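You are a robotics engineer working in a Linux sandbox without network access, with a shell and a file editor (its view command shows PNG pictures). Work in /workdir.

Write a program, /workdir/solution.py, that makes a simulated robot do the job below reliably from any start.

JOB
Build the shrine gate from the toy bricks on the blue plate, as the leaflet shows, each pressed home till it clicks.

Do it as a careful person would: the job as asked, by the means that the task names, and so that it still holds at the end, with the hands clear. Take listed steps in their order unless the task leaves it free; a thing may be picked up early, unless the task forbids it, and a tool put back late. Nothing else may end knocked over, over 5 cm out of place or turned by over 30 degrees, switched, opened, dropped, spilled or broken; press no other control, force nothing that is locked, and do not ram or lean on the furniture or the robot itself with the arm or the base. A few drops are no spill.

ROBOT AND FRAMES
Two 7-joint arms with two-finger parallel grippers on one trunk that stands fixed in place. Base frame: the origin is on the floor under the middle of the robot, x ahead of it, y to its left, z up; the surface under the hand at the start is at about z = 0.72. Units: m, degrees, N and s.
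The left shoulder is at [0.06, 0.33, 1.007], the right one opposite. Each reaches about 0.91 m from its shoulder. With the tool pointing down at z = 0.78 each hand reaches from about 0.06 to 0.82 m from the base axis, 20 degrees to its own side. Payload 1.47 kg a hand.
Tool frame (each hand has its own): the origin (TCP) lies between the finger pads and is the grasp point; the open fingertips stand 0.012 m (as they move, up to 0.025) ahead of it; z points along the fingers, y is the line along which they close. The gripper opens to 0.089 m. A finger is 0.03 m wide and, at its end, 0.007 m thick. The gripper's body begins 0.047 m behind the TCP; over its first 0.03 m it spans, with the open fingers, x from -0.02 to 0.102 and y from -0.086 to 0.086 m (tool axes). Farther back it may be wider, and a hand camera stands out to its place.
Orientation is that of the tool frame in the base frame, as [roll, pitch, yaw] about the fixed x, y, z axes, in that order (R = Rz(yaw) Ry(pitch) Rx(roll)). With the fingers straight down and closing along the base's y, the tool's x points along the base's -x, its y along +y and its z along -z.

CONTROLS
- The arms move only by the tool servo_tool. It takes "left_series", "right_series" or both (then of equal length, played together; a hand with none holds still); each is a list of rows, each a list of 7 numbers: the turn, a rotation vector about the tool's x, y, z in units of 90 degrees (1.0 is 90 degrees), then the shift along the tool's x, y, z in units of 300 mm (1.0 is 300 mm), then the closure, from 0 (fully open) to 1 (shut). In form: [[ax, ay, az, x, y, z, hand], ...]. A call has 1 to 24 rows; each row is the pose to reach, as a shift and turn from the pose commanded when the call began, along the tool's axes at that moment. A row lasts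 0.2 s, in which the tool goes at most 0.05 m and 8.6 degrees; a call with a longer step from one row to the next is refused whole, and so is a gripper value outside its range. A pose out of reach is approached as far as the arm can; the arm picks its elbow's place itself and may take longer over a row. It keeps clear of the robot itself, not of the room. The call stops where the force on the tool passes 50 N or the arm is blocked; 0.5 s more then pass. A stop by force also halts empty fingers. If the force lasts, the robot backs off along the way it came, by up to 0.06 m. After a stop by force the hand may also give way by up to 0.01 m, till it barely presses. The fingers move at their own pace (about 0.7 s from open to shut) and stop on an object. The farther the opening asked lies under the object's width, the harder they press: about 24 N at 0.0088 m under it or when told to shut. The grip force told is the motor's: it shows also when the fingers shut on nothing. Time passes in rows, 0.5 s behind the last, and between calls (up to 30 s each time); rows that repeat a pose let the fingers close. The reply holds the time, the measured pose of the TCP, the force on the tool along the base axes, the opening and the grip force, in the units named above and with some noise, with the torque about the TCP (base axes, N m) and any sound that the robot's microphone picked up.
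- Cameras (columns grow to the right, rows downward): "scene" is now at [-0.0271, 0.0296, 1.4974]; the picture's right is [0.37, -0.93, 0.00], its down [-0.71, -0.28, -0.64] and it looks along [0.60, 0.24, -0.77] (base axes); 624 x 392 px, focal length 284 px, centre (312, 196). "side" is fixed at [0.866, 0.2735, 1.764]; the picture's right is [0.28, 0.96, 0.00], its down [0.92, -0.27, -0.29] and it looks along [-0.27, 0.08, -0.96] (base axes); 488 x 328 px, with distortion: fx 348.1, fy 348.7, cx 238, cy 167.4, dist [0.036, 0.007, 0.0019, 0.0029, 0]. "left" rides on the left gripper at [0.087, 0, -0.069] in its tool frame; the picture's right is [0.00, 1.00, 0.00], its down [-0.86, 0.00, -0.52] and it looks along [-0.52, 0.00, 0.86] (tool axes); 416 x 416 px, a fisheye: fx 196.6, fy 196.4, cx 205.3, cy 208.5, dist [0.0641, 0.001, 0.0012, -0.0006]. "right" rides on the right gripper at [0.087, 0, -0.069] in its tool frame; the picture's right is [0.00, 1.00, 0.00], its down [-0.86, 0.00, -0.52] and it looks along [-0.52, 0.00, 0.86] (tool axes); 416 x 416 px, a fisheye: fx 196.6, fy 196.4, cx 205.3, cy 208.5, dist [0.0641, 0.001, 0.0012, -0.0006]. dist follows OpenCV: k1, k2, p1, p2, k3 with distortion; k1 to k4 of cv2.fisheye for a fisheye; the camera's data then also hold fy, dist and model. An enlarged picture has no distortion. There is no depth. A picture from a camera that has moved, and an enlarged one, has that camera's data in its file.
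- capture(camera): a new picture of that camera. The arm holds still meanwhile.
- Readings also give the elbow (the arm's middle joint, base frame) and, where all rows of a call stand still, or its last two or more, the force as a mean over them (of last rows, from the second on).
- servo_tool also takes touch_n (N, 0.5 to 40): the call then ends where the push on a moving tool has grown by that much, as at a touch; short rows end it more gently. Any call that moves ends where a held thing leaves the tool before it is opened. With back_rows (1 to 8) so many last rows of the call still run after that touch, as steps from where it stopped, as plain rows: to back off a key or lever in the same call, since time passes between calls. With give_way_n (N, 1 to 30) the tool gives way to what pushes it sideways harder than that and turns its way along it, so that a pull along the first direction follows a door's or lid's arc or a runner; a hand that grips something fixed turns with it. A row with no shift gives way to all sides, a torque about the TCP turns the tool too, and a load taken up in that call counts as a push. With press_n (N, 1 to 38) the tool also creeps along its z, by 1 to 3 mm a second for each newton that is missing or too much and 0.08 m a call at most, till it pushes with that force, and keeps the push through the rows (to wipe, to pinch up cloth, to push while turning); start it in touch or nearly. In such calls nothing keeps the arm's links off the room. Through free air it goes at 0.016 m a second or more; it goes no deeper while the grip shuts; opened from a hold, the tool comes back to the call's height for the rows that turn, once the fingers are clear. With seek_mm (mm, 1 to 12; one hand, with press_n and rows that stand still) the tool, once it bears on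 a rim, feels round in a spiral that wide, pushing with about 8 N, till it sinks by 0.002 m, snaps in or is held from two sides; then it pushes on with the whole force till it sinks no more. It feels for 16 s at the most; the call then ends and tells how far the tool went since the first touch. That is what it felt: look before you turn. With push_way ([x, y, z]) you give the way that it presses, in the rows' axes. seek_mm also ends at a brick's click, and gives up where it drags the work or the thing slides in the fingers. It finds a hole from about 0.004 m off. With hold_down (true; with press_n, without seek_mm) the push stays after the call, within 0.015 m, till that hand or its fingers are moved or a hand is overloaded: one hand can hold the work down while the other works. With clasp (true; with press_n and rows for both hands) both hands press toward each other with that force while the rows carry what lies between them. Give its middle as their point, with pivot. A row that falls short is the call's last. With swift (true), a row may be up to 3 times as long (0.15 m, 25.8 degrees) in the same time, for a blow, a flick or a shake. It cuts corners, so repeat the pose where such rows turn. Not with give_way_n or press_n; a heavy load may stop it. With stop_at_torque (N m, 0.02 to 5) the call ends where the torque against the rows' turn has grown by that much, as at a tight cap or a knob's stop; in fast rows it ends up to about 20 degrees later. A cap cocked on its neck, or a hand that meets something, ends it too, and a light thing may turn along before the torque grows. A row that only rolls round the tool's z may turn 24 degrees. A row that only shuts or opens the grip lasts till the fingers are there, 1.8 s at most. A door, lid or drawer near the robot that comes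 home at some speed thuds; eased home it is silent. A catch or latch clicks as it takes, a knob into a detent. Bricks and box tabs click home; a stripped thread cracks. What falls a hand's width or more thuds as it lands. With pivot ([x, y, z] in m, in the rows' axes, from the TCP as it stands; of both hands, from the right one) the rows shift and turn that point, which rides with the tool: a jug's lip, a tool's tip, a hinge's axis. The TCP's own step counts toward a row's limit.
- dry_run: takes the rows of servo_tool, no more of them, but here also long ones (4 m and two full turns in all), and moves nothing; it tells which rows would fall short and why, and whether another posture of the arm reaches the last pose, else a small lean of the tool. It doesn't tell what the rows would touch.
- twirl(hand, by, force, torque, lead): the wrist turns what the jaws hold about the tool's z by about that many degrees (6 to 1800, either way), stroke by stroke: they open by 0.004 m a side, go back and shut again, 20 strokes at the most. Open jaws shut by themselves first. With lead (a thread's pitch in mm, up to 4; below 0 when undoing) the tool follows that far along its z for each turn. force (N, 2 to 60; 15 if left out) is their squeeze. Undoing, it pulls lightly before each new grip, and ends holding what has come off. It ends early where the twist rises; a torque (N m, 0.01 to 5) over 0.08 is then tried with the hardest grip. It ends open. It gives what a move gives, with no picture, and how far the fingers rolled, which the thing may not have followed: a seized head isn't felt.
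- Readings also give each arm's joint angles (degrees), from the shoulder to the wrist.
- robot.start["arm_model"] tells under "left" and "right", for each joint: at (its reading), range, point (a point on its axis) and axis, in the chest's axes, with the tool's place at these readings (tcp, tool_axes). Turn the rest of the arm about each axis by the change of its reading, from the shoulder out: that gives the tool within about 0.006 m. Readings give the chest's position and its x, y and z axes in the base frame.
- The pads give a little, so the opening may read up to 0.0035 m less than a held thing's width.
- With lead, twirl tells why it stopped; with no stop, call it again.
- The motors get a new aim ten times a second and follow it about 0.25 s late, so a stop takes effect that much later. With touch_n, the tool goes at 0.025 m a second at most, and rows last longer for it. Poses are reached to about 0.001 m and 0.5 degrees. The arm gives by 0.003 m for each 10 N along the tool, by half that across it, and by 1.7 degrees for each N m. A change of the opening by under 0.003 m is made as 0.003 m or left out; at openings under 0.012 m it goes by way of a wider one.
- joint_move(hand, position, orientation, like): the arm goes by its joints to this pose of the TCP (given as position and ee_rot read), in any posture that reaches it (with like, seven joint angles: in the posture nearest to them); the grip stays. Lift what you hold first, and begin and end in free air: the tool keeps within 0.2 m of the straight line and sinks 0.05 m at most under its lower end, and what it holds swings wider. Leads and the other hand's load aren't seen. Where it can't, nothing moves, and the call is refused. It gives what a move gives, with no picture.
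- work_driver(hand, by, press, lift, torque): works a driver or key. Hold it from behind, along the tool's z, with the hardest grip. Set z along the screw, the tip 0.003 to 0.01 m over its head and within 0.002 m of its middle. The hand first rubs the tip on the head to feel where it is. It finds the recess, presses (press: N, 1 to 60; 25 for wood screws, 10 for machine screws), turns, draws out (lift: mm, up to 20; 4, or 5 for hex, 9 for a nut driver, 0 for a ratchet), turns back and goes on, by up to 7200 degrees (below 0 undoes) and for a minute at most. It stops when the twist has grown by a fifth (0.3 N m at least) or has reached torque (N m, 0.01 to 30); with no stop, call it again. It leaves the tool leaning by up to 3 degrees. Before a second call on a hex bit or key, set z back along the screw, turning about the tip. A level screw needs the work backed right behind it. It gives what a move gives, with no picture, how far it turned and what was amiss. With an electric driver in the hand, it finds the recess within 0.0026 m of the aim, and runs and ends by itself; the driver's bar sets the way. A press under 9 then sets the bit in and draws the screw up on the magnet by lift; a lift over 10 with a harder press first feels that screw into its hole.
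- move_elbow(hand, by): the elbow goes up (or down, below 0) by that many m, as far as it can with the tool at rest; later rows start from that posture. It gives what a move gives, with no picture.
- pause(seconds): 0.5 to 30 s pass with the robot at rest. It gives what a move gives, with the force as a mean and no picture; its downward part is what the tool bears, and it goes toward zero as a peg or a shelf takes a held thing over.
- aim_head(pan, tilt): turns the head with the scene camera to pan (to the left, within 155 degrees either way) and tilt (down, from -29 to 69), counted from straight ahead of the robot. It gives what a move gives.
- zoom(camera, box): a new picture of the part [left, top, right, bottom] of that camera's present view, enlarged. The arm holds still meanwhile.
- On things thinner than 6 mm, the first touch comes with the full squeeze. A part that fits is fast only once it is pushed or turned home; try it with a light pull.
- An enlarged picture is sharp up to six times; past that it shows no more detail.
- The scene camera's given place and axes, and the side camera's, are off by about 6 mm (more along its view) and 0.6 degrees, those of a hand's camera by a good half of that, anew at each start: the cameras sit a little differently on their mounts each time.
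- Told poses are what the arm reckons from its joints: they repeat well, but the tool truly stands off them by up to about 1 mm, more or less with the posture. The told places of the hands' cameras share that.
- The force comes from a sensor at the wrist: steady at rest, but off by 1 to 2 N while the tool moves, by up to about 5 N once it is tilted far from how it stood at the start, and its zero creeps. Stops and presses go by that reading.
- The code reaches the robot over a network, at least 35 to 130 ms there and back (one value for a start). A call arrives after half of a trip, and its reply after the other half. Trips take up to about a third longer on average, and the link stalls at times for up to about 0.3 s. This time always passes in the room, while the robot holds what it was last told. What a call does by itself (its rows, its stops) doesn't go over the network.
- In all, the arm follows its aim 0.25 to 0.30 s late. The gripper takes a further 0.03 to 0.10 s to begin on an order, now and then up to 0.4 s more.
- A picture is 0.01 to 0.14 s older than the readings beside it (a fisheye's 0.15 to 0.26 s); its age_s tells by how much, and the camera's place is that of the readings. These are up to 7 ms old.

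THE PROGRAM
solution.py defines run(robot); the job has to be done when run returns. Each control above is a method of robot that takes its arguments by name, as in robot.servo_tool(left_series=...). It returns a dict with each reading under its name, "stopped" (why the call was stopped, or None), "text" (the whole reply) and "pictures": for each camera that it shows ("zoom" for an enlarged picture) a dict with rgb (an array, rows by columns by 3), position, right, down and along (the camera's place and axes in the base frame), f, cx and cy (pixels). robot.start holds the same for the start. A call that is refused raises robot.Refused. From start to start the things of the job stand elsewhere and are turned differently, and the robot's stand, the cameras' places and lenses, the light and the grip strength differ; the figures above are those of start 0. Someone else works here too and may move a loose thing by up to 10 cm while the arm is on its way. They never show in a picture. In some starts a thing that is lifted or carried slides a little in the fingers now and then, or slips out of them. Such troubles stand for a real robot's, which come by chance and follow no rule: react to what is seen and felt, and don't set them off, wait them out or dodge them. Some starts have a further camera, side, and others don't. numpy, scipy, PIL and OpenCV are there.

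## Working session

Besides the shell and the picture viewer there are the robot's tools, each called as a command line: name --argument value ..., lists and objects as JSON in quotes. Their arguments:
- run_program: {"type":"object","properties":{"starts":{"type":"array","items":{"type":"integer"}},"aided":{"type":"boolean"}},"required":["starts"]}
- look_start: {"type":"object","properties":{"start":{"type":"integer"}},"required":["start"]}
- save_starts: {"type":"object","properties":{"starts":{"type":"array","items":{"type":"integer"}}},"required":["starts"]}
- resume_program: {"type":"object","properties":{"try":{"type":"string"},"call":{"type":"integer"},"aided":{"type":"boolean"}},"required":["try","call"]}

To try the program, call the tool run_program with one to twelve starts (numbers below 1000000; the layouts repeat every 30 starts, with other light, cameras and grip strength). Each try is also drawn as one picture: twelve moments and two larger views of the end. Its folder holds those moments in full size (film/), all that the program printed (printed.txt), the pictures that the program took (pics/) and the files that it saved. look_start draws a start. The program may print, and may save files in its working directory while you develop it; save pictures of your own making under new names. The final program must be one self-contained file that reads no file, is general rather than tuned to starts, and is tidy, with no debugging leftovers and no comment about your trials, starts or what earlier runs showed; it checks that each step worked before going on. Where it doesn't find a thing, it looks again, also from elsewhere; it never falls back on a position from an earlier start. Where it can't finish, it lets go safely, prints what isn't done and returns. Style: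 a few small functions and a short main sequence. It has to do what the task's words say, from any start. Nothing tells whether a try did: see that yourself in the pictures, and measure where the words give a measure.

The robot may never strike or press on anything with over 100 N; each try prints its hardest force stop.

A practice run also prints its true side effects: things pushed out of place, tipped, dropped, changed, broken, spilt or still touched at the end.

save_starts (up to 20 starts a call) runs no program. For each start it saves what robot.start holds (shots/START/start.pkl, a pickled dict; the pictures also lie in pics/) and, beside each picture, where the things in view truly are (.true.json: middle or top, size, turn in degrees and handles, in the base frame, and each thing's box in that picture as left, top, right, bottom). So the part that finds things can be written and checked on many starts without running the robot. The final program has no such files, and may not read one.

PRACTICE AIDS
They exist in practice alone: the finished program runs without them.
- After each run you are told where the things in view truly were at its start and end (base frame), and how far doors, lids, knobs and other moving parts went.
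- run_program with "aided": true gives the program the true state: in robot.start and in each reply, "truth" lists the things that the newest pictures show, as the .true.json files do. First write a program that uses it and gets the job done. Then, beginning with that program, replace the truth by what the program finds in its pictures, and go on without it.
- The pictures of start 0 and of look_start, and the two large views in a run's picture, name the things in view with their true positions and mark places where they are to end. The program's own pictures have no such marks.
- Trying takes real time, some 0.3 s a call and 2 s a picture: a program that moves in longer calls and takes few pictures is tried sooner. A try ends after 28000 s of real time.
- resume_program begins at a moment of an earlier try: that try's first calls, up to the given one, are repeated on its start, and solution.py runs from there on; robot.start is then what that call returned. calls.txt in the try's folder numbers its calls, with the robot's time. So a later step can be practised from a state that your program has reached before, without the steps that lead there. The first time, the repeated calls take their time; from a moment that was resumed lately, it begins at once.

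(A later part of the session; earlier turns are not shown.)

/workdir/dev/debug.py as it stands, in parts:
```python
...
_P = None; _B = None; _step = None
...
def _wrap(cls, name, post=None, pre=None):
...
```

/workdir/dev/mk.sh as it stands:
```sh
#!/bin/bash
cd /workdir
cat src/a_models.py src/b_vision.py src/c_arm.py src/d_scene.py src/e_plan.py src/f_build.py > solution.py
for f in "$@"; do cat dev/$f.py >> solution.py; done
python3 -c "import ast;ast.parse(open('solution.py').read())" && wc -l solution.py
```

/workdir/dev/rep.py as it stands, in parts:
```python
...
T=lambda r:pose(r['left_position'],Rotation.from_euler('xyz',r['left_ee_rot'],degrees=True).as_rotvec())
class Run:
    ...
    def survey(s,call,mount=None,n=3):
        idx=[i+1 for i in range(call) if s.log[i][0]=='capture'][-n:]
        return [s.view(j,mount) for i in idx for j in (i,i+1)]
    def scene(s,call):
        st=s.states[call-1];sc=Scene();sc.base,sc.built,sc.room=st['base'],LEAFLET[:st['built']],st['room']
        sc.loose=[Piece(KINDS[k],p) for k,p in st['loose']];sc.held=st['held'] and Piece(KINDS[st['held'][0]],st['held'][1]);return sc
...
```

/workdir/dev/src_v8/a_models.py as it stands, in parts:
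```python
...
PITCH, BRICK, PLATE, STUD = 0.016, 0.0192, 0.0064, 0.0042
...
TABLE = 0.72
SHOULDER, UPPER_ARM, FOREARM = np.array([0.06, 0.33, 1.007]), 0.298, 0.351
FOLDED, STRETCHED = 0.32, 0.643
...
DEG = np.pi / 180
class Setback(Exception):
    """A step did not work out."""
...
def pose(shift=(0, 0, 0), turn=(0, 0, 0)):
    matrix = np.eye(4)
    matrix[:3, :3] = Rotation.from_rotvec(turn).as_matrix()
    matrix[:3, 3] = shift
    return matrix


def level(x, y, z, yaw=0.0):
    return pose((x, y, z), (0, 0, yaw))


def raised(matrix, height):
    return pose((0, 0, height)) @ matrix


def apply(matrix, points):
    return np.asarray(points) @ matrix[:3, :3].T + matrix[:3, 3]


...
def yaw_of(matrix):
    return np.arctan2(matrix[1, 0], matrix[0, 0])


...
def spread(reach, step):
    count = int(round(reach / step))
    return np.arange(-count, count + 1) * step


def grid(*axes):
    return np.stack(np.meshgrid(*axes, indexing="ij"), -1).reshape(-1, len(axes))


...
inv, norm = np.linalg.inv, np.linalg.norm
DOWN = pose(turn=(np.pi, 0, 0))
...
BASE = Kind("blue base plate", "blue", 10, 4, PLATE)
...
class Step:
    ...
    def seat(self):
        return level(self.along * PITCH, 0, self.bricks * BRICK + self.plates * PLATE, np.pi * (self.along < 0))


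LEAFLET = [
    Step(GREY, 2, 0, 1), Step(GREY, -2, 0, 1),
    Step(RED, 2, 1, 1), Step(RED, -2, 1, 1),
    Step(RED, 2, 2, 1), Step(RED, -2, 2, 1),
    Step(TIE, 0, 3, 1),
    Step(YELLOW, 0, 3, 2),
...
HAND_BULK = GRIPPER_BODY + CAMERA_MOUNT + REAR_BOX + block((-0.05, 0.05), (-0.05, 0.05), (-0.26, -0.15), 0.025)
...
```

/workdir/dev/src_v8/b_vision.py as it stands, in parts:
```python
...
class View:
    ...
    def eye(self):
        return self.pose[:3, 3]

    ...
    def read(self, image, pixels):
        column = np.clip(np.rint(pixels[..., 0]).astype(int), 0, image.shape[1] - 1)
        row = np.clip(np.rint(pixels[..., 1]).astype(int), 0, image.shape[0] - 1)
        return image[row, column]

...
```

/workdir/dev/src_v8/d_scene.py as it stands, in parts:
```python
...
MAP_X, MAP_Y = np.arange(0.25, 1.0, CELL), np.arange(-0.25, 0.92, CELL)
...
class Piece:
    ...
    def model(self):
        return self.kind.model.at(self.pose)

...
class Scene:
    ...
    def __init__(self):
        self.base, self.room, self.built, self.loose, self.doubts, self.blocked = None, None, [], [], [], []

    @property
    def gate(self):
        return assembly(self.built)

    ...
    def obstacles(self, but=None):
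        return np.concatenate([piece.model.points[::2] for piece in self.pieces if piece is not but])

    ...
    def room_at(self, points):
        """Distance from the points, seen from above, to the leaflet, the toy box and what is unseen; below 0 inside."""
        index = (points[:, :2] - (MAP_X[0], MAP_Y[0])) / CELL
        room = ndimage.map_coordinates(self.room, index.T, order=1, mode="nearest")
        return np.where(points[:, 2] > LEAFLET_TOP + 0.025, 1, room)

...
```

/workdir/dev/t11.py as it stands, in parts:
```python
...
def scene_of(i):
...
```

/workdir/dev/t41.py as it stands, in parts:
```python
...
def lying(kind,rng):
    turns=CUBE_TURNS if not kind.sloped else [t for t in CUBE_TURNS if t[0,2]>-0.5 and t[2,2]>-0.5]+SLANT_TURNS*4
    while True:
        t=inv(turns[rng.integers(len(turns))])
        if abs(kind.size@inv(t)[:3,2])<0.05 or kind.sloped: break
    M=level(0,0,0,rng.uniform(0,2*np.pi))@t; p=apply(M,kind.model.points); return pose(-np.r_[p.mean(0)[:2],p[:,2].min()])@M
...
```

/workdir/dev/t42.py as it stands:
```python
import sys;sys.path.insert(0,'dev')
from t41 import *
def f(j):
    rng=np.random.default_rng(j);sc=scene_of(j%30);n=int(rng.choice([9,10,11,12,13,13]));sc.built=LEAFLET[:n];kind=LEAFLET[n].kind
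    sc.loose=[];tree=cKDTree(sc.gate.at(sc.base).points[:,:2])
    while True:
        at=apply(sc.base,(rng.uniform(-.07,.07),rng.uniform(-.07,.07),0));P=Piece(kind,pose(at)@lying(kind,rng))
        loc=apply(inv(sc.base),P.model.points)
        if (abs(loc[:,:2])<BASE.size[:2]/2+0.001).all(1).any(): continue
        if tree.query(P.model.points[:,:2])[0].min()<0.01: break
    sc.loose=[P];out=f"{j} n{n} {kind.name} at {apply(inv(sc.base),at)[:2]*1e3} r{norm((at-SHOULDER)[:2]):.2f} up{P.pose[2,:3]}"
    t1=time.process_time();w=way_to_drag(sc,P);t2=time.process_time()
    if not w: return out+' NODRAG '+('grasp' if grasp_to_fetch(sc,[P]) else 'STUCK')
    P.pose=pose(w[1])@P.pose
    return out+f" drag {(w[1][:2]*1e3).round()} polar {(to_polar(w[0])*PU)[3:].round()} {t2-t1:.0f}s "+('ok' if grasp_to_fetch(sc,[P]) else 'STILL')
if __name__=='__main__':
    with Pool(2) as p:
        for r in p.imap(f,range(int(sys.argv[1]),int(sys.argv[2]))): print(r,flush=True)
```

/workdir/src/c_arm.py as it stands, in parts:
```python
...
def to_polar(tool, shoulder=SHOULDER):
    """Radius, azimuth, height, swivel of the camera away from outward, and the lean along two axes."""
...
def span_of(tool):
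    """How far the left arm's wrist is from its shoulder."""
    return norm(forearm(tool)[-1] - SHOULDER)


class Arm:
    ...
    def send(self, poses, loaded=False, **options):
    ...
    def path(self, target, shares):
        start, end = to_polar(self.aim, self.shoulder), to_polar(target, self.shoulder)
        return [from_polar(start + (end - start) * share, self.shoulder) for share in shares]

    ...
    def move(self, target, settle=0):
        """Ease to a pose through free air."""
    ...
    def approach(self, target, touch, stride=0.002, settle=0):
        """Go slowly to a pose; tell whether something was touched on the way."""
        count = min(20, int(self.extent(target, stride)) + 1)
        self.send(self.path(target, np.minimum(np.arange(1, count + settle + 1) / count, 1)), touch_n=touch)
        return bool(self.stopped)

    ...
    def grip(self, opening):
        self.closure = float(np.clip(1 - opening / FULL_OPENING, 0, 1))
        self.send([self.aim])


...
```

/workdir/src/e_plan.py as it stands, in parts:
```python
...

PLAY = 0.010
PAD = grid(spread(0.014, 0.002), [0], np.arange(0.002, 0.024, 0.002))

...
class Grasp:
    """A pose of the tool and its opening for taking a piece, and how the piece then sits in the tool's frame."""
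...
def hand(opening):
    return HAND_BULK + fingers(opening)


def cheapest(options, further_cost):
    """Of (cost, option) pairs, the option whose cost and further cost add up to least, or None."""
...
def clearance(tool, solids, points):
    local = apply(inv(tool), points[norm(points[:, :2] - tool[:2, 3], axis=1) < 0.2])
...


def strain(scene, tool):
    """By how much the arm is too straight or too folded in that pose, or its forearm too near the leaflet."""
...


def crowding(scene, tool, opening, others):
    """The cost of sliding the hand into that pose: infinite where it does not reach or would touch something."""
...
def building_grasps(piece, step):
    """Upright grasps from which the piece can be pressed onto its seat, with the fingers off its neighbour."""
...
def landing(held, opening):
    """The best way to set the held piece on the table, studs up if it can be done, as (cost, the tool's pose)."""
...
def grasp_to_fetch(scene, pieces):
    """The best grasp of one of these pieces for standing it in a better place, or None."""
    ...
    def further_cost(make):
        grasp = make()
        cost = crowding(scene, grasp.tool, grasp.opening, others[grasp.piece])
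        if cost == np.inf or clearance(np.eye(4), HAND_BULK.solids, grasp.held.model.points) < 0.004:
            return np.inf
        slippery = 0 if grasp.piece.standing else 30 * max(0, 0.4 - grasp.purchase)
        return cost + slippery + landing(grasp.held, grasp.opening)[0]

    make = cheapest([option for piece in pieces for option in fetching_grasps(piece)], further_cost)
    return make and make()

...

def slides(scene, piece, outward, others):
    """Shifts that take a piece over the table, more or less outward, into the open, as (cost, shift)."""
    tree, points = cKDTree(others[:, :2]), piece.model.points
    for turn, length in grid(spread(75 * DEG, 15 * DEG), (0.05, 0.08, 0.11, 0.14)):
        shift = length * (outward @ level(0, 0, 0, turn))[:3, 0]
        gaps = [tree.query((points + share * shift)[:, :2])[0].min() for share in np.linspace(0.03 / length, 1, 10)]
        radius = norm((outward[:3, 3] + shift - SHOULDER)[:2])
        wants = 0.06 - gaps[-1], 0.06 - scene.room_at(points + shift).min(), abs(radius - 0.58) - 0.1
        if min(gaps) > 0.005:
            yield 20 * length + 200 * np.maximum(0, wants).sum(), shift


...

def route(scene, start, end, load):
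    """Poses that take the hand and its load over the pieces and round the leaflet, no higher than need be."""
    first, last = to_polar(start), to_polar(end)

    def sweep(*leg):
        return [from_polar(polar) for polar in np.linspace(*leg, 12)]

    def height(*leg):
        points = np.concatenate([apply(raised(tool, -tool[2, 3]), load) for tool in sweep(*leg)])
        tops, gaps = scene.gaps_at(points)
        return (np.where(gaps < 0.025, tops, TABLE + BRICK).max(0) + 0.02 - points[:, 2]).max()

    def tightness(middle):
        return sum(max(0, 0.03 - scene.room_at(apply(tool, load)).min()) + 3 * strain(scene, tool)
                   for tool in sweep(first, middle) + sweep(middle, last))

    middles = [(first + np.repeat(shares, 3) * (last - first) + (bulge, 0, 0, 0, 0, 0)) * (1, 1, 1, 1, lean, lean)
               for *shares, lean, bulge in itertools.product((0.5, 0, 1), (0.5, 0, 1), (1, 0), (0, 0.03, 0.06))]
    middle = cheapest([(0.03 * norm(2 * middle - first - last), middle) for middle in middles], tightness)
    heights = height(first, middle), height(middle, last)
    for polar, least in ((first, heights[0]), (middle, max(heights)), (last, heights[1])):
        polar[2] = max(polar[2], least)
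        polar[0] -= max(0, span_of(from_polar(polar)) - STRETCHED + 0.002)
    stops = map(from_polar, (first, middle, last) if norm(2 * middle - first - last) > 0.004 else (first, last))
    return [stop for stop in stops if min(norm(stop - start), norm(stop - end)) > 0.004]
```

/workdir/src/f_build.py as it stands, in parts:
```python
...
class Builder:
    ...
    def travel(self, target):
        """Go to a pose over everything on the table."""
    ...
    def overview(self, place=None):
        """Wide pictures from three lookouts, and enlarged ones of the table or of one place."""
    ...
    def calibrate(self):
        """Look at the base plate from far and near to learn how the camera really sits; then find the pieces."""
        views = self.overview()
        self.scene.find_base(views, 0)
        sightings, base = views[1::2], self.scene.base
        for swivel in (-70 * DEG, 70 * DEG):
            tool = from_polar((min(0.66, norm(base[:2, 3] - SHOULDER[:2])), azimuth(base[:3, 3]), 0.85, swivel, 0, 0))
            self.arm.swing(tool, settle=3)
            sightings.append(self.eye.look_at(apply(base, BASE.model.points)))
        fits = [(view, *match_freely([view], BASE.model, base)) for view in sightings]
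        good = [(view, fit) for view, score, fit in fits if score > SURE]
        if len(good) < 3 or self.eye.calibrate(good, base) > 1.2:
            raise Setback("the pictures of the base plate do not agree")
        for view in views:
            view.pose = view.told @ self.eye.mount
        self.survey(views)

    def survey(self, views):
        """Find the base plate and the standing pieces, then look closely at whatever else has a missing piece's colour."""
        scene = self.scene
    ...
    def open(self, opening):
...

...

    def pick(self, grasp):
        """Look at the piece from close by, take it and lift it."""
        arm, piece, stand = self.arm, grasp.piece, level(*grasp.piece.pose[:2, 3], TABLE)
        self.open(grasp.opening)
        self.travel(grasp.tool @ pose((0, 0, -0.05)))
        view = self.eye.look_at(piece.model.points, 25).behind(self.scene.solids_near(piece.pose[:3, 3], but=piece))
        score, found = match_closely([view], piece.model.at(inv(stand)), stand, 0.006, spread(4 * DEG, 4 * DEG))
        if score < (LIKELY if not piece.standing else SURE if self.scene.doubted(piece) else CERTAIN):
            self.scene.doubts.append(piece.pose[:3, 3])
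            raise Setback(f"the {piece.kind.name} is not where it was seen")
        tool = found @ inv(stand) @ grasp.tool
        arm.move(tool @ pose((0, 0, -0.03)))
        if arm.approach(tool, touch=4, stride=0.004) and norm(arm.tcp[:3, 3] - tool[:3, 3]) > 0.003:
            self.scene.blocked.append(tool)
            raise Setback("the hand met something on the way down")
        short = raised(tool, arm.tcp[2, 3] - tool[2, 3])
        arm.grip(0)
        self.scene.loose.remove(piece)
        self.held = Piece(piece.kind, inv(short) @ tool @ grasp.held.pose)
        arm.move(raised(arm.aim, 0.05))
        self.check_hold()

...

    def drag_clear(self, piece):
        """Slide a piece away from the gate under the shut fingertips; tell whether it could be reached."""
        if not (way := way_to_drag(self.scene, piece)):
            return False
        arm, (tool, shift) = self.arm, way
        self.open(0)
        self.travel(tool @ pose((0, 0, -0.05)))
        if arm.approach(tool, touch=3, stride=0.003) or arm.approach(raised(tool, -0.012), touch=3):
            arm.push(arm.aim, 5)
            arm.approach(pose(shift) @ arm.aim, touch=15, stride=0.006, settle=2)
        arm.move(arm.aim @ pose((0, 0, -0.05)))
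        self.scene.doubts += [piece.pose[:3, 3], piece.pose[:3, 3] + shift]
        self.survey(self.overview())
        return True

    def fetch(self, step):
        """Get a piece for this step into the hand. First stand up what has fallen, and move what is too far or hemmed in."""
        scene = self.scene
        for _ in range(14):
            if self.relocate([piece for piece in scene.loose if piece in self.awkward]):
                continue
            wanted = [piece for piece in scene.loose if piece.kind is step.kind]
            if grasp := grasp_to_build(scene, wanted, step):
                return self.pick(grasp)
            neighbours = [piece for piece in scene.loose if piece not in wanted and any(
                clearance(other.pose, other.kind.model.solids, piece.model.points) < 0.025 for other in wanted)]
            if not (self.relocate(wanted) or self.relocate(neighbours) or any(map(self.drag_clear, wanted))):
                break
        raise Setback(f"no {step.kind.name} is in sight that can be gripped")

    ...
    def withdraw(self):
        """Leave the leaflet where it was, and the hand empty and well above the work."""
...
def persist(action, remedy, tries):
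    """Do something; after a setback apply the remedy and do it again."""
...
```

```bash
cd /workdir; cut -c1-190 runs/049_start213/dbg.txt | grep -v "find_base\|trace_of\|add_stray" | head -75; python3 - <<'EOF'
import sys;sys.path.insert(0,'dev')
from rep import *
for nm in ('048_start213','049_start213'):
  R=Run(nm)
  for i,(n,kw,r) in enumerate(R.log):
    if n=='servo_tool' and (kw.get('touch_n') in (3,8,15) or len(kw['left_series'])==2 and i>0 and R.log[i-1][1].get('touch_n')==3) and (i<60 or nm[2]=='9') and i<120:
        print(nm[:3],i+1,kw.get('touch_n'),len(kw['left_series']),'%.1f'%r['time'],np.array(r['left_position'])*1e3,(to_polar(T(r))[3:]/DEG).round(),r['left_force'],(r['stopped'] or '')[:90])
EOF
```

```text
[10 970s] find_pieces black2x3slope(0.607,0.339,-109) [43, 52, 39] cpu 2.9
[10 970s] ==== STEP 13 black 2x3 slope
drag at 10
[11 1002s]      z=1.0703  F [-0.2, -0.5, -0.4] w 0.0  
[15 1016s]     3 z=0.7716  F [0.0, -0.1, -1.1] w 0.0  
[16 1017s]     3 z=0.7682  F [0.0, -0.3, -0.9] w 0.0  the force on the tool 
[17 1018s]     L z=0.7680  F [0.6, -1.0, 4.6] w 0.0  
[18 1019s]     15 z=0.7665  F [-2.1, 0.2, 2.9] w 0.0  the force on the tool 
[24 1032s]      z=1.0701  F [-0.4, -0.4, -0.3] w 0.0887  
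[32 1041s] find_pieces  [42, 52] cpu 2.6
fallen 41 black2x3slope(0.605,0.340,z0.737,up[-0.42  0.   -0.91]) 71
[41 1062s] drag_clear True [] cpu 54.9
[41 1062s] PICK black2x3slope(0.605,0.340,z0.737,up[-0.42  0.   -0.91]) polar [528.97  -1.36 753.87  76.39  52.18 -32.22] open 0.042
[42 1093s]      z=1.0704  F [-0.5, -0.2, 0.0] w 0.0422  
[50 1106s]     4 z=0.7533  F [0.6, 0.2, 2.1] w 0.0422  
[51 1107s]      z=0.7533  F [0.3, 0.1, 2.0] w 0.0  
[52 1109s] pick FAILED the black 2x3 slope is not in the fingers [85, 'P86']
Setback: the black 2x3 slope is not in the fingers.
  recover at 52 step 13
[58 1121s]      z=1.0298  F [-0.1, -0.1, -0.5] w 0.0884  
[66 1128s] find_pieces  [37, 49] cpu 2.5
fallen 75 black2x3slope(0.620,0.336,z0.737,up[-0.42 -0.   -0.91]) 70
[75 1147s] ==== STEP 13 black 2x3 slope
drag at 75
[76 1179s]      z=1.0300  F [-0.2, 0.0, -0.7] w 0.0  
[80 1190s]     3 z=0.7742  F [-0.2, -0.9, 0.3] w 0.0  
[81 1192s]     3 z=0.7668  F [-0.5, -0.7, 0.6] w 0.0  the force on the tool 
[82 1193s]     L z=0.7660  F [-0.8, -0.6, 5.0] w 0.0  
[83 1196s]     15 z=0.7629  F [-0.2, -0.4, -0.1] w 0.0  
[88 1208s]      z=1.0300  F [-0.1, -0.2, -0.8] w 0.0887  
[96 1216s] find_pieces  [39, 52] cpu 2.8
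fallen 105 black2x3slope(0.620,0.336,z0.737,up[-0.42 -0.   -0.91]) 73
[105 1236s] drag_clear True [] cpu 59.8
drag at 105
[106 1268s]      z=1.0296  F [-0.8, -0.5, -0.9] w 0.0  
[110 1279s]     3 z=0.7755  F [-0.4, -0.5, 0.3] w 0.0  
[111 1281s]     3 z=0.7668  F [-0.3, -0.6, 1.1] w 0.0  the force on the tool 
[112 1282s]     L z=0.7661  F [-0.7, -0.5, 6.3] w 0.0  
[113 1285s]     15 z=0.7625  F [-0.6, -0.6, 0.1] w 0.0  
[118 1298s]      z=1.0291  F [-0.6, -0.2, -0.8] w 0.0884  
[126 1305s] find_pieces  [37, 49] cpu 3.0
fallen 135 black2x3slope(0.619,0.336,z0.737,up[-0.41 -0.01 -0.91]) 66
[135 1325s] drag_clear True [] cpu 54.0
drag at 135
[136 1357s]      z=1.0295  F [-0.4, -0.2, -0.5] w 0.0  
[140 1368s]     3 z=0.7751  F [-0.4, -0.5, 0.9] w 0.0  
[141 1370s]     3 z=0.7665  F [0.0, -0.2, 1.2] w 0.0  the force on the tool 
[142 1371s]     L z=0.7659  F [-0.4, -0.4, 6.2] w 0.0  
[143 1374s]     15 z=0.7627  F [-0.5, -0.4, 0.5] w 0.0  
[148 1387s]      z=1.0288  F [-0.3, -0.3, -0.7] w 0.0887  
[156 1394s] find_pieces  [36, 50] cpu 2.9
fallen 165 black2x3slope(0.420,-0.032,z0.761,up[0.08 0.77 0.63]) 52
[165 1416s] drag_clear True [] cpu 47.0
[165 1416s] PICK black2x3slope(0.420,-0.032,z0.761,up[0.08 0.77 0.63]) polar [509.59 -44.92 786.67  47.85 -21.21  12.51] open 0.058
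[166 1447s]      z=1.0302  F [-0.6, -0.7, -0.5] w 0.0575  
[171 1454s] pick FAILED the black 2x3 slope is not where it was seen [22, 'P25']
Setback: the black 2x3 slope is not where it was seen.
  recover at 171 step 13
[176 1463s]      z=1.0693  F [-0.8, -0.4, -0.7] w 0.0887  
[184 1472s] find_pieces  [42, 52] cpu 2.9
fallen 193 black2x3slope(0.620,0.336,z0.737,up[-0.42 -0.   -0.91]) 70
[193 1493s] ==== STEP 13 black 2x3 slope
drag at 193
[194 1525s]      z=1.0699  F [-0.6, -0.8, -0.6] w 0.0  
[198 1537s]     3 z=0.7748  F [-0.5, -1.0, 0.6] w 0.0  
[199 1539s]     3 z=0.7667  F [-0.6, -1.2, 0.8] w 0.0  the force on the tool 
[200 1540s]     L z=0.7660  F [-0.7, -1.2, 5.7] w 0.0  
[201 1543s]     15 z=0.7625  F [-0.5, -1.1, 0.8] w 0.0  
[206 1555s]      z=1.0708  F [-0.5, -1.0, -0.6] w 0.0887  
[214 1564s] find_pieces  [42, 52, 37] cpu 4.4
[214 1564s] drag_clear True [] cpu 26.4
Setback: no black 2x3 slope is in sight that can be gripped.
  recover at 214 step 13
stop too many
[224 1593s] end; cpu 507
048 15 3 20 1016.2 [601.8 340.2 767. ] [110. -26. -10.] [-0.2, 0.0, -1.1] stopped in row 20 (left hand): the force on the tool changed by as much as was asked; the 
048 16 None 2 1017.2 [601.6 339.5 766.6] [110. -26. -10.] [0.9, -1.1, 2.7] 
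048 17 8 22 1018.9 [601.2 351.4 766.8] [109. -27.  -9.] [-0.2, -0.5, -1.1] stopped in row 4 (left hand): the force on the tool changed by as much as was asked; the c
048 36 3 20 1084.4 [597.7 352.4 764.3] [ 64. -24.  -5.] [0.3, -0.2, -0.4] 
048 54 3 20 1146.8 [598.3 353.8 765.6] [ 64. -24.  -5.] [-0.1, -0.1, -1.5] stopped in row 20 (left hand): the force on the tool changed by as much as was asked; the 
048 55 None 2 1147.8 [597.3 353.7 764.5] [ 64. -24.  -5.] [-0.1, -1.0, 2.5] 
048 56 8 21 1153.3 [584.6 462.6 763.6] [ 52. -25.   0.] [-0.9, -1.9, 2.3] 
049 15 3 17 1015.5 [600.2 341.9 771.6] [110. -27. -10.] [0.0, -0.1, -1.1] 
049 16 3 6 1017.0 [600.7 342.4 768.2] [110. -27. -10.] [0.0, -0.3, -0.9] stopped in row 4 (left hand): the force on the tool changed by as much as was asked; the c
049 17 None 2 1018.0 [600.6 342.5 768. ] [110. -27. -10.] [0.6, -1.0, 4.6] 
049 18 15 21 1019.3 [598.7 348.8 766.5] [109. -27.  -9.] [-2.1, 0.2, 2.9] stopped in row 3 (left hand): the force on the tool changed by as much as was asked; the c
049 80 3 17 1190.1 [611.1 348.6 774.2] [ 68.  11. -26.] [-0.2, -0.9, 0.3] 
049 81 3 6 1192.0 [611.2 348.7 766.8] [ 68.  11. -26.] [-0.5, -0.7, 0.6] stopped in row 6 (left hand): the force on the tool changed by as much as was asked; the c
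049 82 None 2 1193.1 [609.8 348.6 766. ] [ 68.  11. -26.] [-0.8, -0.6, 5.0] 
049 83 15 11 1196.1 [571.3 316.3 762.9] [ 72.  13. -25.] [-0.2, -0.4, -0.1] 
049 110 3 17 1278.9 [611.  348.6 775.5] [ 68.  11. -26.] [-0.4, -0.5, 0.3] 
049 111 3 7 1281.0 [611.4 349.2 766.8] [ 68.  11. -26.] [-0.3, -0.6, 1.1] stopped in row 7 (left hand): the force on the tool changed by as much as was asked; the c
049 112 None 2 1282.0 [610.1 348.8 766.1] [ 68.  11. -26.] [-0.7, -0.5, 6.3] 
049 113 15 11 1285.0 [571.1 316.3 762.5] [ 72.  13. -25.] [-0.6, -0.6, 0.1] 
```

```bash
cd /workdir; cat > /tmp/ed8.py <<'EOF'
import sys; sys.path.insert(0,'dev'); from sub import *
s=open(E).read()
i=s.index('def slides('); j=s.index('def route(')
s=s[:i]+'''def clear_run(scene, piece, heading, others):
    """The shift along that heading that takes a piece best into the open, as (cost, shift)."""
    tree, runs = cKDTree(others[:, :2]), []
    for length in (0.06, 0.09, 0.12, 0.15, 0.18):
        points = piece.model.points + length * heading[:3, 0]
        radius = norm(points.mean(0)[:2] - SHOULDER[:2])
        wants = 0.05 - tree.query(points[:, :2])[0].min(), 0.06 - scene.room_at(points).min(), abs(radius - 0.58) - 0.1
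        runs.append((20 * length + 200 * np.maximum(0, wants).sum(), length))
    return min(runs)[0], (min(runs)[1] + 0.006) * heading[:3, 0]


def shoves(scene, piece, outward, others):
    """Ways to push a piece over the table with the fingertips, the hand leaning outward, as (cost, (first pose, shift))."""
    for turn in spread(90 * DEG, 15 * DEG):
        heading = outward @ level(0, 0, 0, turn)
        cost, shift = clear_run(scene, piece, heading, others)
        rear = apply(inv(heading), piece.model.points)[:, 0].min() - 0.006
        for out, *lean, yaw in grid((0, 0.006), spread(20, 20), range(0, 50, 5), [0], range(0, 360, 90)) * (1, *[DEG] * 4):
            tool = level(0, 0, 0, -turn) @ pose(turn=lean) @ level(0, 0, 0, turn + yaw) @ DOWN
            points = apply(tool, hand(RAKE).points)
            tips = points[points[:, 2] < points[:, 2].min() + 0.024]
            behind = pose((rear - tips[:, 0].max(), -tips[:, 1].mean(), 0.003 - tips[:, 2].min()))
            yield cost + 6 * norm(lean) + 400 * out, (pose(out * outward[:3, 0]) @ heading @ behind @ tool, shift)


def way_to_shove(scene, piece):
    """The best way to push a piece that lies beside the base plate into the open, or None."""
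    others, middle = scene.obstacles(but=piece), piece.model.points[piece.model.straight].mean(0)
    beside = apply(inv(scene.base), middle)
    x, y, _ = beside - np.clip(beside, -BASE.size / 2, BASE.size / 2)
    outward = level(*middle[:2], TABLE, yaw_of(scene.base) + np.arctan2(y, x))

    def further_cost(way):
        tool, shift = way
        costs = (crowding(scene, pose(share * shift) @ tool, RAKE, others) for share in np.linspace(0, 1, 6))
        finite = list(itertools.takewhile(np.isfinite, costs))
        return max(finite) if len(finite) == 6 else np.inf

    return cheapest(shoves(scene, piece, outward, others), further_cost) if x or y else None


'''+s[j:]
open(E,'w').write(s)
sub(E,"PLAY = 0.010\n","PLAY, RAKE = 0.010, 0.012\n")
sub(E,"""        if cost == np.inf or clearance(np.eye(4), HAND_BULK.solids, grasp.held.model.points) < 0.004:
            return np.inf
        slippery = 0 if grasp.piece.standing else 30 * max(0, 0.4 - grasp.purchase)
        return cost + slippery + landing(grasp.held, grasp.opening)[0]
""","""        if cost == np.inf or clearance(np.eye(4), HAND_BULK.solids, grasp.held.model.points) < 0.004:
            return np.inf
        purchase = 1 if grasp.piece.standing else grasp.purchase
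        if purchase < 0.15 * grasp.piece.kind.height / BRICK:
            return np.inf
        return cost + 30 * max(0, 0.4 - purchase) + landing(grasp.held, grasp.opening)[0]
""")
s=open(F).read()
i=s.index('    def drag_clear'); j=s.index('    def fetch(self')
s=s[:i]+'''    def shove_clear(self, piece):
        """Push a piece out from beside the gate with the fingertips; tell whether it could be reached."""
        if not (way := way_to_shove(self.scene, piece)):
            return False
        arm, (tool, shift) = self.arm, way
        self.open(RAKE)
        self.travel(tool @ pose((0, 0, -0.05)))
        self.scene.doubts += [piece.pose[:3, 3], piece.pose[:3, 3] + shift]
        self.reach_down(tool)
        arm.send([pose(share * shift) @ tool for share in np.linspace(0, 1, 20)], touch_n=6)
        arm.move(arm.aim @ pose((0, 0, -0.05)))
        self.survey(self.overview())
        return True

'''+s[j:]
open(F,'w').write(s)
sub(F,"self.drag_clear","self.shove_clear")
sub(F,'''        if arm.approach(tool, touch=4, stride=0.004) and norm(arm.tcp[:3, 3] - tool[:3, 3]) > 0.003:
            self.scene.blocked.append(tool)
            raise Setback("the hand met something on the way down")
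''','''        self.reach_down(tool)
''')
sub(F,'''    def pick(self, grasp):''','''    def reach_down(self, tool):
        """Feel the way into a pose near the table. One that turns out to be blocked is not tried again."""
        if self.arm.approach(tool, touch=4, stride=0.004) and norm(self.arm.tcp[:3, 3] - tool[:3, 3]) > 0.003:
            self.scene.blocked.append(tool)
            raise Setback("the hand met something on the way down")

    def pick(self, grasp):''')
EOF
python3 /tmp/ed8.py
cat > dev/t44.py <<'EOF'
from rep import *
PU=np.array([1e3,1/DEG,1e3,1/DEG,1/DEG,1/DEG])
R=Run('049_start213')
g=R.scene(52).held; print('failed grasp purchase', Grasp(None,None,0.042,g).purchase)
for c in (11,42,76):
    sc=R.scene(c); P=sc.loose[0]; t=time.time(); g=grasp_to_fetch(sc,[P]); t1=time.time(); w=way_to_shove(sc,P)
    print(c,P.pose[:3,3],g and (to_polar(g.tool)*PU,g.purchase), w and (w[0][:3,3]*1e3,to_polar(w[0])*PU,w[1]*1e3), '%.0f %.0f'%(t1-t,time.time()-t1))
EOF
python3 dev/t44.py; sed -i 's/way_to_drag/way_to_shove/' dev/t41.py dev/t42.py; timeout 120 python3 dev/t42.py 0 32
```

```text
failed grasp purchase 0.0
11 [0.61 0.34 0.72] None None 36 37
42 [0.61 0.34 0.74] None None 13 37
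76 [0.62 0.34 0.74] None None 13 39
0 n13 black 2x3 slope at [43.86 57.79] r0.57 up[ 0.  1. -0.] drag [-43. 118.] polar [-70.  26. -12.] 36s ok
1 n11 black 2x4 brick at [-47.51  65.79] r0.56 up[ 0. -1. -0.] drag [ -33. -122.] polar [ 70. -24.  -7.] 27s ok
2 n13 black 2x3 slope at [-28.54  59.8 ] r0.55 up[1. 0. 0.] drag [ -53. -114.] polar [ 63. -11. -22.] 51s ok
3 n13 black 2x3 slope at [22.47 60.4 ] r0.57 up[-0.42  0.   -0.91] drag [ -70. -172.] polar [ 57.  -8. -13.] 28s ok
4 n13 black 2x3 slope at [ 1.59 66.67] r0.57 up[-0.42  0.   -0.91] drag [  30. -153.] polar [-86.   0.  -5.] 22s ok
5 n13 black 2x3 slope at [ 24.74 -61.49] r0.65 up[-0.42  0.   -0.91] drag [ -26. -184.] polar [-15.  22.   5.] 11s ok
```

```bash
cd /workdir; cat > dev/t45.py <<'EOF'
from rep import *
import collections
PU=np.array([1e3,1/DEG,1e3,1/DEG,1/DEG,1/DEG])
R=Run('049_start213');sc=R.scene(42);piece=sc.loose[0]
others, middle = sc.obstacles(but=piece), piece.model.points[piece.model.straight].mean(0)
beside = apply(inv(sc.base), middle); x, y, _ = beside - np.clip(beside, -BASE.size / 2, BASE.size / 2)
outward = level(*middle[:2], TABLE, yaw_of(sc.base) + np.arctan2(y, x)); print(beside, yaw_of(outward)/DEG)
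def why(tool):
    if abs(to_polar(tool)[3])>140*DEG: return 'swivel'
    for t in (tool, tool@pose((0,0,-.05))):
        s=span_of(t)
        if s>STRETCHED: return 'stretched'
        if s<FOLDED: return 'folded'
        if strain(sc,t): return 'leaflet'
    p=apply(tool,hand(RAKE).points)
    if p[:,2].min()<TABLE+0.0005: return 'table'
    if sc.room_at(p).min()<-0.045: return 'room'
    g=min(clearance(tool@pose((0,0,-b)),hand(RAKE).solids,others) for b in (0,.025,.05))
    return 'ok' if g>0.002 else 'gap'
t=time.time();L=list(shoves(sc,piece,outward,others));print(len(L),time.time()-t)
for c,(tool,shift) in L:
    turn=np.degrees(np.arctan2(*(outward[:3,:3].T@shift)[1::-1]))
    if abs(turn)>70 and why(tool)=='ok':
        print(round(turn),round(c,1),(to_polar(tool)*PU).round(),(shift*1e3).round(),[why(pose(s*shift)@tool) for s in np.linspace(.2,1,5)])
print(time.time()-t)
EOF
python3 dev/t45.py | head -70
```

```text
[-0.02  0.06  0.01] 156.62405247093432
3120 0.5956380367279053
-90 6.2 [525.  -4. 753.  71.  14. -21.] [ 74. 171.   0.] ['gap', 'gap', 'gap', 'gap', 'gap']
-90 6.2 [ 525.   -4.  753. -109.   14.  -21.] [ 74. 171.   0.] ['gap', 'gap', 'gap', 'gap', 'gap']
-90 6.6 [524.  -4. 754.  71.  12. -26.] [ 74. 171.   0.] ['gap', 'gap', 'leaflet', 'leaflet', 'leaflet']
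-90 6.6 [ 524.   -4.  754. -109.   12.  -26.] [ 74. 171.   0.] ['gap', 'gap', 'leaflet', 'leaflet', 'leaflet']
-90 8.3 [520.  -4. 753.  70.  15. -16.] [ 74. 171.   0.] ['gap', 'gap', 'gap', 'gap', 'gap']
-90 8.3 [ 520.   -4.  753. -110.   15.  -16.] [ 74. 171.   0.] ['gap', 'gap', 'gap', 'gap', 'gap']
-90 8.6 [519.  -4. 753.  70.  14. -21.] [ 74. 171.   0.] ['gap', 'gap', 'gap', 'gap', 'ok']
-90 8.6 [ 519.   -4.  753. -110.   14.  -21.] [ 74. 171.   0.] ['gap', 'gap', 'gap', 'gap', 'ok']
-90 9.0 [519.  -4. 754.  70.  12. -26.] [ 74. 171.   0.] ['gap', 'leaflet', 'leaflet', 'leaflet', 'leaflet']
-90 9.0 [ 519.   -4.  754. -110.   12.  -26.] [ 74. 171.   0.] ['gap', 'leaflet', 'leaflet', 'leaflet', 'leaflet']
-75 6.4 [540. -14. 754.  96. -24. -21.] [ 23. 154.   0.] ['gap', 'gap', 'leaflet', 'leaflet', 'gap']
-75 6.8 [541. -14. 754.  96. -25. -26.] [ 23. 154.   0.] ['leaflet', 'leaflet', 'leaflet', 'leaflet', 'leaflet']
-75 8.8 [534. -14. 754.  95. -24. -21.] [ 23. 154.   0.] ['gap', 'leaflet', 'leaflet', 'leaflet', 'leaflet']
75 7.6 [576.   6. 752. 136. -10. -17.] [-78. -99.   0.] ['ok', 'leaflet', 'swivel', 'swivel', 'swivel']
90 8.8 [ 566.    7.  754. -120.  -30.  -12.] [ -62. -143.    0.] ['ok', 'leaflet', 'leaflet', 'leaflet', 'leaflet']
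90 8.8 [566.   7. 754.  60. -30. -12.] [ -62. -143.    0.] ['ok', 'leaflet', 'leaflet', 'leaflet', 'leaflet']
11.218411207199097
```

```bash
cd /workdir; cat > /tmp/ed9.py <<'EOF'
import sys; sys.path.insert(0,'dev'); from sub import *
s=open(E).read()
i=s.index('def clear_run('); j=s.index('def route(')
s=s[:i]+'''def grasp_of_gate(scene):
    """The best grasp of the gate by its highest middle piece, or None."""
    step = max(scene.built, key=lambda step: (step.along == 0, step.seat[2, 3]))
    options = [(0, grasp) for grasp in building_grasps(Piece(step.kind, scene.base @ step.seat), step)]
    return cheapest(options, lambda grasp: crowding(scene, grasp.tool, grasp.opening, scene.obstacles()))


def shift_of_gate(scene, piece):
    """The shift that takes the gate away from a piece beside it, but not far from its first place; or None."""
    beside = apply(inv(scene.base), piece.model.points.mean(0))
    away = scene.base[:3, :2] @ (np.clip(beside, -BASE.size / 2, BASE.size / 2) - beside)[:2]
    if not 0 < norm(away) < 0.06:
        return None
    shift = scene.first_place + 0.035 * away / norm(away) - scene.base[:3, 3]
    return shift if shift @ away > 0.01 * norm(away) else None


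'''+s[j:]
open(E,'w').write(s)
sub(E,"PLAY, RAKE = 0.010, 0.012\n","PLAY = 0.010\n")
s=open(F).read()
i=s.index('    def shove_clear'); j=s.index('    def fetch(self')
s=s[:i]+'''    def make_room(self, piece):
        """Lift the gate just off the table and set it away from a piece that fell beside it; tell whether it could be done."""
        arm, scene = self.arm, self.scene
        shift, grasp = shift_of_gate(scene, piece), scene.built and grasp_of_gate(scene)
        if shift is None or not grasp:
            return False
        self.open(grasp.opening)
        self.travel(grasp.tool @ pose((0, 0, -0.05)))
        self.reach_down(grasp.tool)
        arm.grip(0)
        with contextlib.suppress(Setback):
            arm.move(raised(grasp.tool, 0.004))
            arm.approach(pose(shift) @ arm.aim, touch=6)
            arm.approach(raised(arm.aim, -0.005), touch=2, stride=0.001)
        self.open(grasp.opening)
        arm.move(raised(arm.aim, 0.05))
        scene.doubts.append(piece.pose[:3, 3])
        self.survey(self.overview())
        return True

'''+s[j:]
open(F,'w').write(s)
sub(F,"self.shove_clear","self.make_room")
sub(F,"""        self.survey(views)

    def survey""","""        self.survey(views)
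        self.scene.first_place = self.scene.base[:3, 3]

    def survey""")
sub(D,"""        self.base, self.room, self.built, self.loose, self.doubts, self.blocked = None, None, [], [], [], []
""","""        self.base, self.first_place, self.room = None, None, None
        self.built, self.loose, self.doubts, self.blocked = [], [], [], []
""")
sub(F,'"""Feel the way into a pose near the table. One','"""Feel the way into a grasp. One')
EOF
python3 /tmp/ed9.py
cat > dev/t46.py <<'EOF'
import sys;sys.path.insert(0,'dev')
from t41 import *
from rep import Run
def f(j):
    if j==0:
        sc=Run('049_start213').scene(42);sc.first_place=np.array([0.670,0.342,TABLE]);P=sc.loose[0];n=13;at=P.pose[:3,3];kind=P.kind
    else:
        rng=np.random.default_rng(j);sc=scene_of(j%30);n=int(rng.choice([9,10,11,12,13,13]));sc.built=LEAFLET[:n];kind=LEAFLET[n].kind
        sc.loose=[];tree=cKDTree(sc.gate.at(sc.base).points[:,:2]);sc.first_place=sc.base[:3,3]+np.r_[rng.uniform(-.007,.007,2),0]
        while True:
            at=apply(sc.base,(rng.uniform(-.07,.07),rng.uniform(-.07,.07),0));P=Piece(kind,pose(at)@lying(kind,rng))
            loc=apply(inv(sc.base),P.model.points)
            if (abs(loc[:,:2])<BASE.size[:2]/2+0.001).all(1).any(): continue
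            if tree.query(P.model.points[:,:2])[0].min()<0.008: break
    sc.loose=[P];out=f"{j} n{n} {kind.name} at {apply(inv(sc.base),at)[:2]*1e3} r{norm((at-SHOULDER)[:2]):.2f} up{P.pose[2,:3]}"
    g=grasp_of_gate(sc);s=shift_of_gate(sc,P)
    if not g or s is None: return out+f' NO {bool(g)} {s}'
    sc.base=pose(s)@sc.base;g2=grasp_to_fetch(sc,[P])
    return out+f" shift {(s[:2]*1e3).round()} {(to_polar(g.tool)*PU)[[0,2,3]].round()} "+(f'ok {g2.purchase:.2f} land {landing(g2.held,g2.opening)[0]:.0f}' if g2 else 'STILL')+(' ' if grasp_of_gate(sc) else ' UNREACHABLE')
if __name__=='__main__':
    with Pool(2) as p:
        for r in p.imap(f,range(int(sys.argv[1]),int(sys.argv[2]))): print(r,flush=True)
EOF
timeout 100 python3 dev/t46.py 0 32
```

```text
0 n13 black 2x3 slope at [-19.52  55.12] r0.55 up[-0.42  0.   -0.91] shift [38. -8.] [604. 859.  66.] ok 0.53 land 8 
1 n11 black 2x4 brick at [-47.51  65.79] r0.56 up[ 0. -1. -0.] shift [ 40. -14.] [631. 840.  73.] ok 0.64 land 5 
2 n13 black 2x3 slope at [  8.72 -48.99] r0.66 up[1. 0. 0.] shift [-35.  19.] [613. 859.  67.] ok 0.73 land 5 
3 n13 black 2x3 slope at [-69.79  66.28] r0.52 up[-0.42  0.   -0.91] shift [29. -9.] [610. 859.  67.] ok 0.37 land 8 
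4 n13 black 2x3 slope at [13.65 60.88] r0.58 up[0. 1. 0.] shift [35. 13.] [639. 859. -82.] ok 0.55 land 4 
5 n13 black 2x3 slope at [-12.81 -63.66] r0.65 up[0. 0. 1.] shift [-30.   5.] [588. 859.  81.] ok 0.71 land 0 
6 n11 black 2x4 brick at [-17.57  68.24] r0.56 up[ 0. -1. -0.] shift [32.  6.] [626. 840. -81.] ok 0.50 land 5 
7 n13 black 2x3 slope at [ 24.7  -48.89] r0.62 up[0. 1. 0.] shift [-29.  -1.] [570. 859. -82.] ok 0.39 land 5 
8 n13 black 2x3 slope at [40.4  51.79] r0.57 up[-0.  1.  0.] shift [ 38. -18.] [600. 859.  68.] ok 0.64 land 5 
9 n11 black 2x4 brick at [-69.21  46.29] r0.54 up[-0.  1.  0.] shift [32. -2.] [589. 840.  86.] ok 0.56 land 5 
10 n13 black 2x3 slope at [ 18.74 -53.95] r0.64 up[-0.42  0.   -0.91] shift [-39.   7.] [587. 859.  85.] ok 0.37 land 8 
11 n9 red 2x2 brick at [-60.14 -51.83] r0.68 up[0. 1. 0.] shift [-34.   7.] [633. 821.  79.] ok 0.55 land 5 
12 n12 black 2x3 slope at [23.87 62.53] r0.55 up[0. 0. 1.] shift [41. -6.] [608. 859.  83.] ok 0.71 land 0 
13 n13 black 2x3 slope at [ 15.93 -69.63] r0.68 up[-0.42  0.   -0.91] shift [-30.  -1.] [614. 859. -86.] ok 0.76 land 24 
14 n9 red 2x2 brick at [-5.2  54.83] r0.58 up[-0. -0. -1.] shift [31. -9.] [631. 821.  68.] ok 0.63 land 17 
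15 n13 black 2x3 slope at [ 61.83 -67.43] r0.64 up[-0.42  0.   -0.91] shift [-30.   2.] [566. 859.  80.] ok 0.76 land 24 
16 n12 black 2x3 slope at [26.83 64.21] r0.53 up[0. 0. 1.] shift [ 34. -10.] [585. 859.  77.] ok 0.71 land 0 
17 n13 black 2x3 slope at [ 7.36 59.4 ] r0.52 up[-0.  1.  0.] shift [30.  0.] [575. 859.  86.] ok 0.53 land 5 
18 n13 black 2x3 slope at [54.4  62.76] r0.52 up[0. 0. 1.] shift [38. -4.] [574. 859.  86.] ok 0.53 land 0 
19 n12 black 2x3 slope at [-63.29 -57.45] r0.64 up[0. 1. 0.] shift [-29.  -4.] [580. 859. -88.] ok 0.64 land 5 
20 n13 black 2x3 slope at [-56.14  68.08] r0.53 up[-0.42  0.   -0.91] shift [ 33. -14.] [605. 859.  73.] ok 0.65 land 25 
21 n10 red 2x8 brick at [-31.05 -66.47] r0.69 up[0. 0. 1.] shift [-33.  11.] [636. 821.  76.] ok 0.82 land 0 
22 n13 black 2x3 slope at [ 15.05 -62.98] r0.68 up[0. 0. 1.] shift [-37.   6.] [616. 859.  70.] ok 0.71 land 0 
23 n9 red 2x2 brick at [60.98 48.52] r0.53 up[ 1. -0.  0.] shift [37. -8.] [573. 821.  88.] ok 0.47 land 6 
24 n11 black 2x4 brick at [ 62.01 -65.67] r0.68 up[0. 0. 1.] shift [-36.  -1.] [615. 840. -87.] ok 0.82 land 0 
25 n12 black 2x3 slope at [37.36 58.36] r0.58 up[-0. -1.  0.] shift [28. -8.] [628. 859.  85.] ok 0.64 land 5 
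```

```bash
cd /workdir; cat > dev/x_room.py <<'EOF'

def _run(robot):
    robot.start = {**robot.start, 'pictures': robot.capture(camera='left')['pictures']}
    b = Builder(robot)
    b.eye.mount = np.load('/workdir/dev/mount213.npy')
    b.scene.base, b.scene.built = level(0.664, 0.336, TABLE, 67 * DEG), LEAFLET[:13]
    b.scene.first_place = np.array([0.670, 0.342, TABLE])
    b.scene.room = np.ones((len(MAP_X), len(MAP_Y)))
    b.lookouts = b.lookouts[::-1]
    count = [0]
    sur = Builder.survey
    def bounded(s, views):
        count[0] += 1
        if count[0] > 6: raise SystemError('too many')
        return sur(s, views)
    Builder.survey = bounded
    try:
        b.survey(b.overview())
        for step in LEAFLET[13:]:
            persist(functools.partial(b.build_in, step), b.recover, 4)
        print('built')
    except (Setback, SystemError) as e:
        print('stop', e)
    b.withdraw()
_wrap(Builder, 'make_room', lambda s, c, r, *a: f'{r}', lambda s, *a: print('room at', _P.n))
EOF
dev/mk.sh debug x_room
```

```text
1605 solution.py
```

resume_program --try "047_start213" --call 511

```text
start 213: the program ran to its end; ended at 1214 s after 109 calls; force stops 0; side effects: none; picture: runs/050_start213/film.png
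truly, at the start (base frame, m): blue base plate middle [0.67, 0.342, 0.725], turned 68.0 degrees; grey two-by-two brick middle [0.71, 0.61, 0.732], turned -93.0 degrees; grey two-by-two brick middle [0.604, 0.012, 0.732], turned -65.0 degrees; red two-by-two brick middle [0.551, 0.436, 0.732], turned -91.0 degrees; red two-by-two brick middle [0.602, 0.558, 0.732], turned -102.0 degrees; red two-by-two brick middle [0.577, 0.315, 0.732], turned -97.0 degrees; red two-by-two brick middle [0.636, 0.139, 0.732], turned -76.0 degrees; red two-by-eight building plate middle [0.541, 0.086, 0.725], turned -85.0 degrees; yellow two-by-two brick middle [0.549, 0.528, 0.732], turned -94.0 degrees; red two-by-two brick middle [0.777, 0.466, 0.732], turned -81.0 degrees; red two-by-two brick middle [0.66, 0.558, 0.732], turned 93.0 degrees; red two-by-eight brick middle [0.762, 0.1, 0.732], turned 128.0 degrees; black two-by-four brick middle [0.488, 0.316, 0.732], turned -86.0 degrees; black two-by-three sloped brick middle [0.486, 0.23, 0.732], turned -99.0 degrees; black two-by-three sloped brick middle [0.755, 0.552, 0.732], turned 82.0 degrees; leaflet middle [0.372, 0.59, 0.853], turned 100.0 degrees
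truly, at the end (base frame, m): blue base plate middle [0.703, 0.329, 0.725], turned 66.0 degrees; grey two-by-two brick middle [0.716, 0.358, 0.738], turned 156.0 degrees; grey two-by-two brick middle [0.69, 0.299, 0.738], turned -114.0 degrees; red two-by-two brick middle [0.69, 0.299, 0.802], turned 156.0 degrees; red two-by-two brick middle [0.716, 0.358, 0.776], turned 156.0 degrees; red two-by-two brick middle [0.69, 0.299, 0.777], turned -23.0 degrees; red two-by-two brick middle [0.716, 0.358, 0.757], turned -24.0 degrees; red two-by-eight building plate middle [0.703, 0.329, 0.789], turned -114.0 degrees; yellow two-by-two brick middle [0.703, 0.329, 0.802], turned 156.0 degrees; red two-by-two brick middle [0.69, 0.299, 0.757], turned 157.0 degrees; red two-by-eight brick middle [0.703, 0.329, 0.821], turned -114.0 degrees; black two-by-four brick middle [0.703, 0.329, 0.841], turned -114.0 degrees; black two-by-three sloped brick middle [0.68, 0.277, 0.841], turned -114.0 degrees; black two-by-three sloped brick middle [0.725, 0.38, 0.841], turned 66.0 degrees; leaflet middle [0.372, 0.59, 0.853], turned 100.0 degrees
room at 10
fallen 38 black2x3slope(0.606,0.336,z0.737,up[-0.42 -0.   -0.91]) 69
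built
```

```bash
cd /workdir && cat dev/mk.sh && dev/mk.sh && python3 -c "import solution" && wc -l solution.py && grep -n -i -E "rake|drag|shove|debug|DEBUG|truth|start 0|trial" solution.py; python3 -m pyflakes solution.py 2>&1 | head
```

```text
#!/bin/bash
cd /workdir
cat src/a_models.py src/b_vision.py src/c_arm.py src/d_scene.py src/e_plan.py src/f_build.py > solution.py
for f in "$@"; do cat dev/$f.py >> solution.py; done
python3 -c "import ast;ast.parse(open('solution.py').read())" && wc -l solution.py
1466 solution.py
1466 solution.py
python3.13: No module named pyflakes
```

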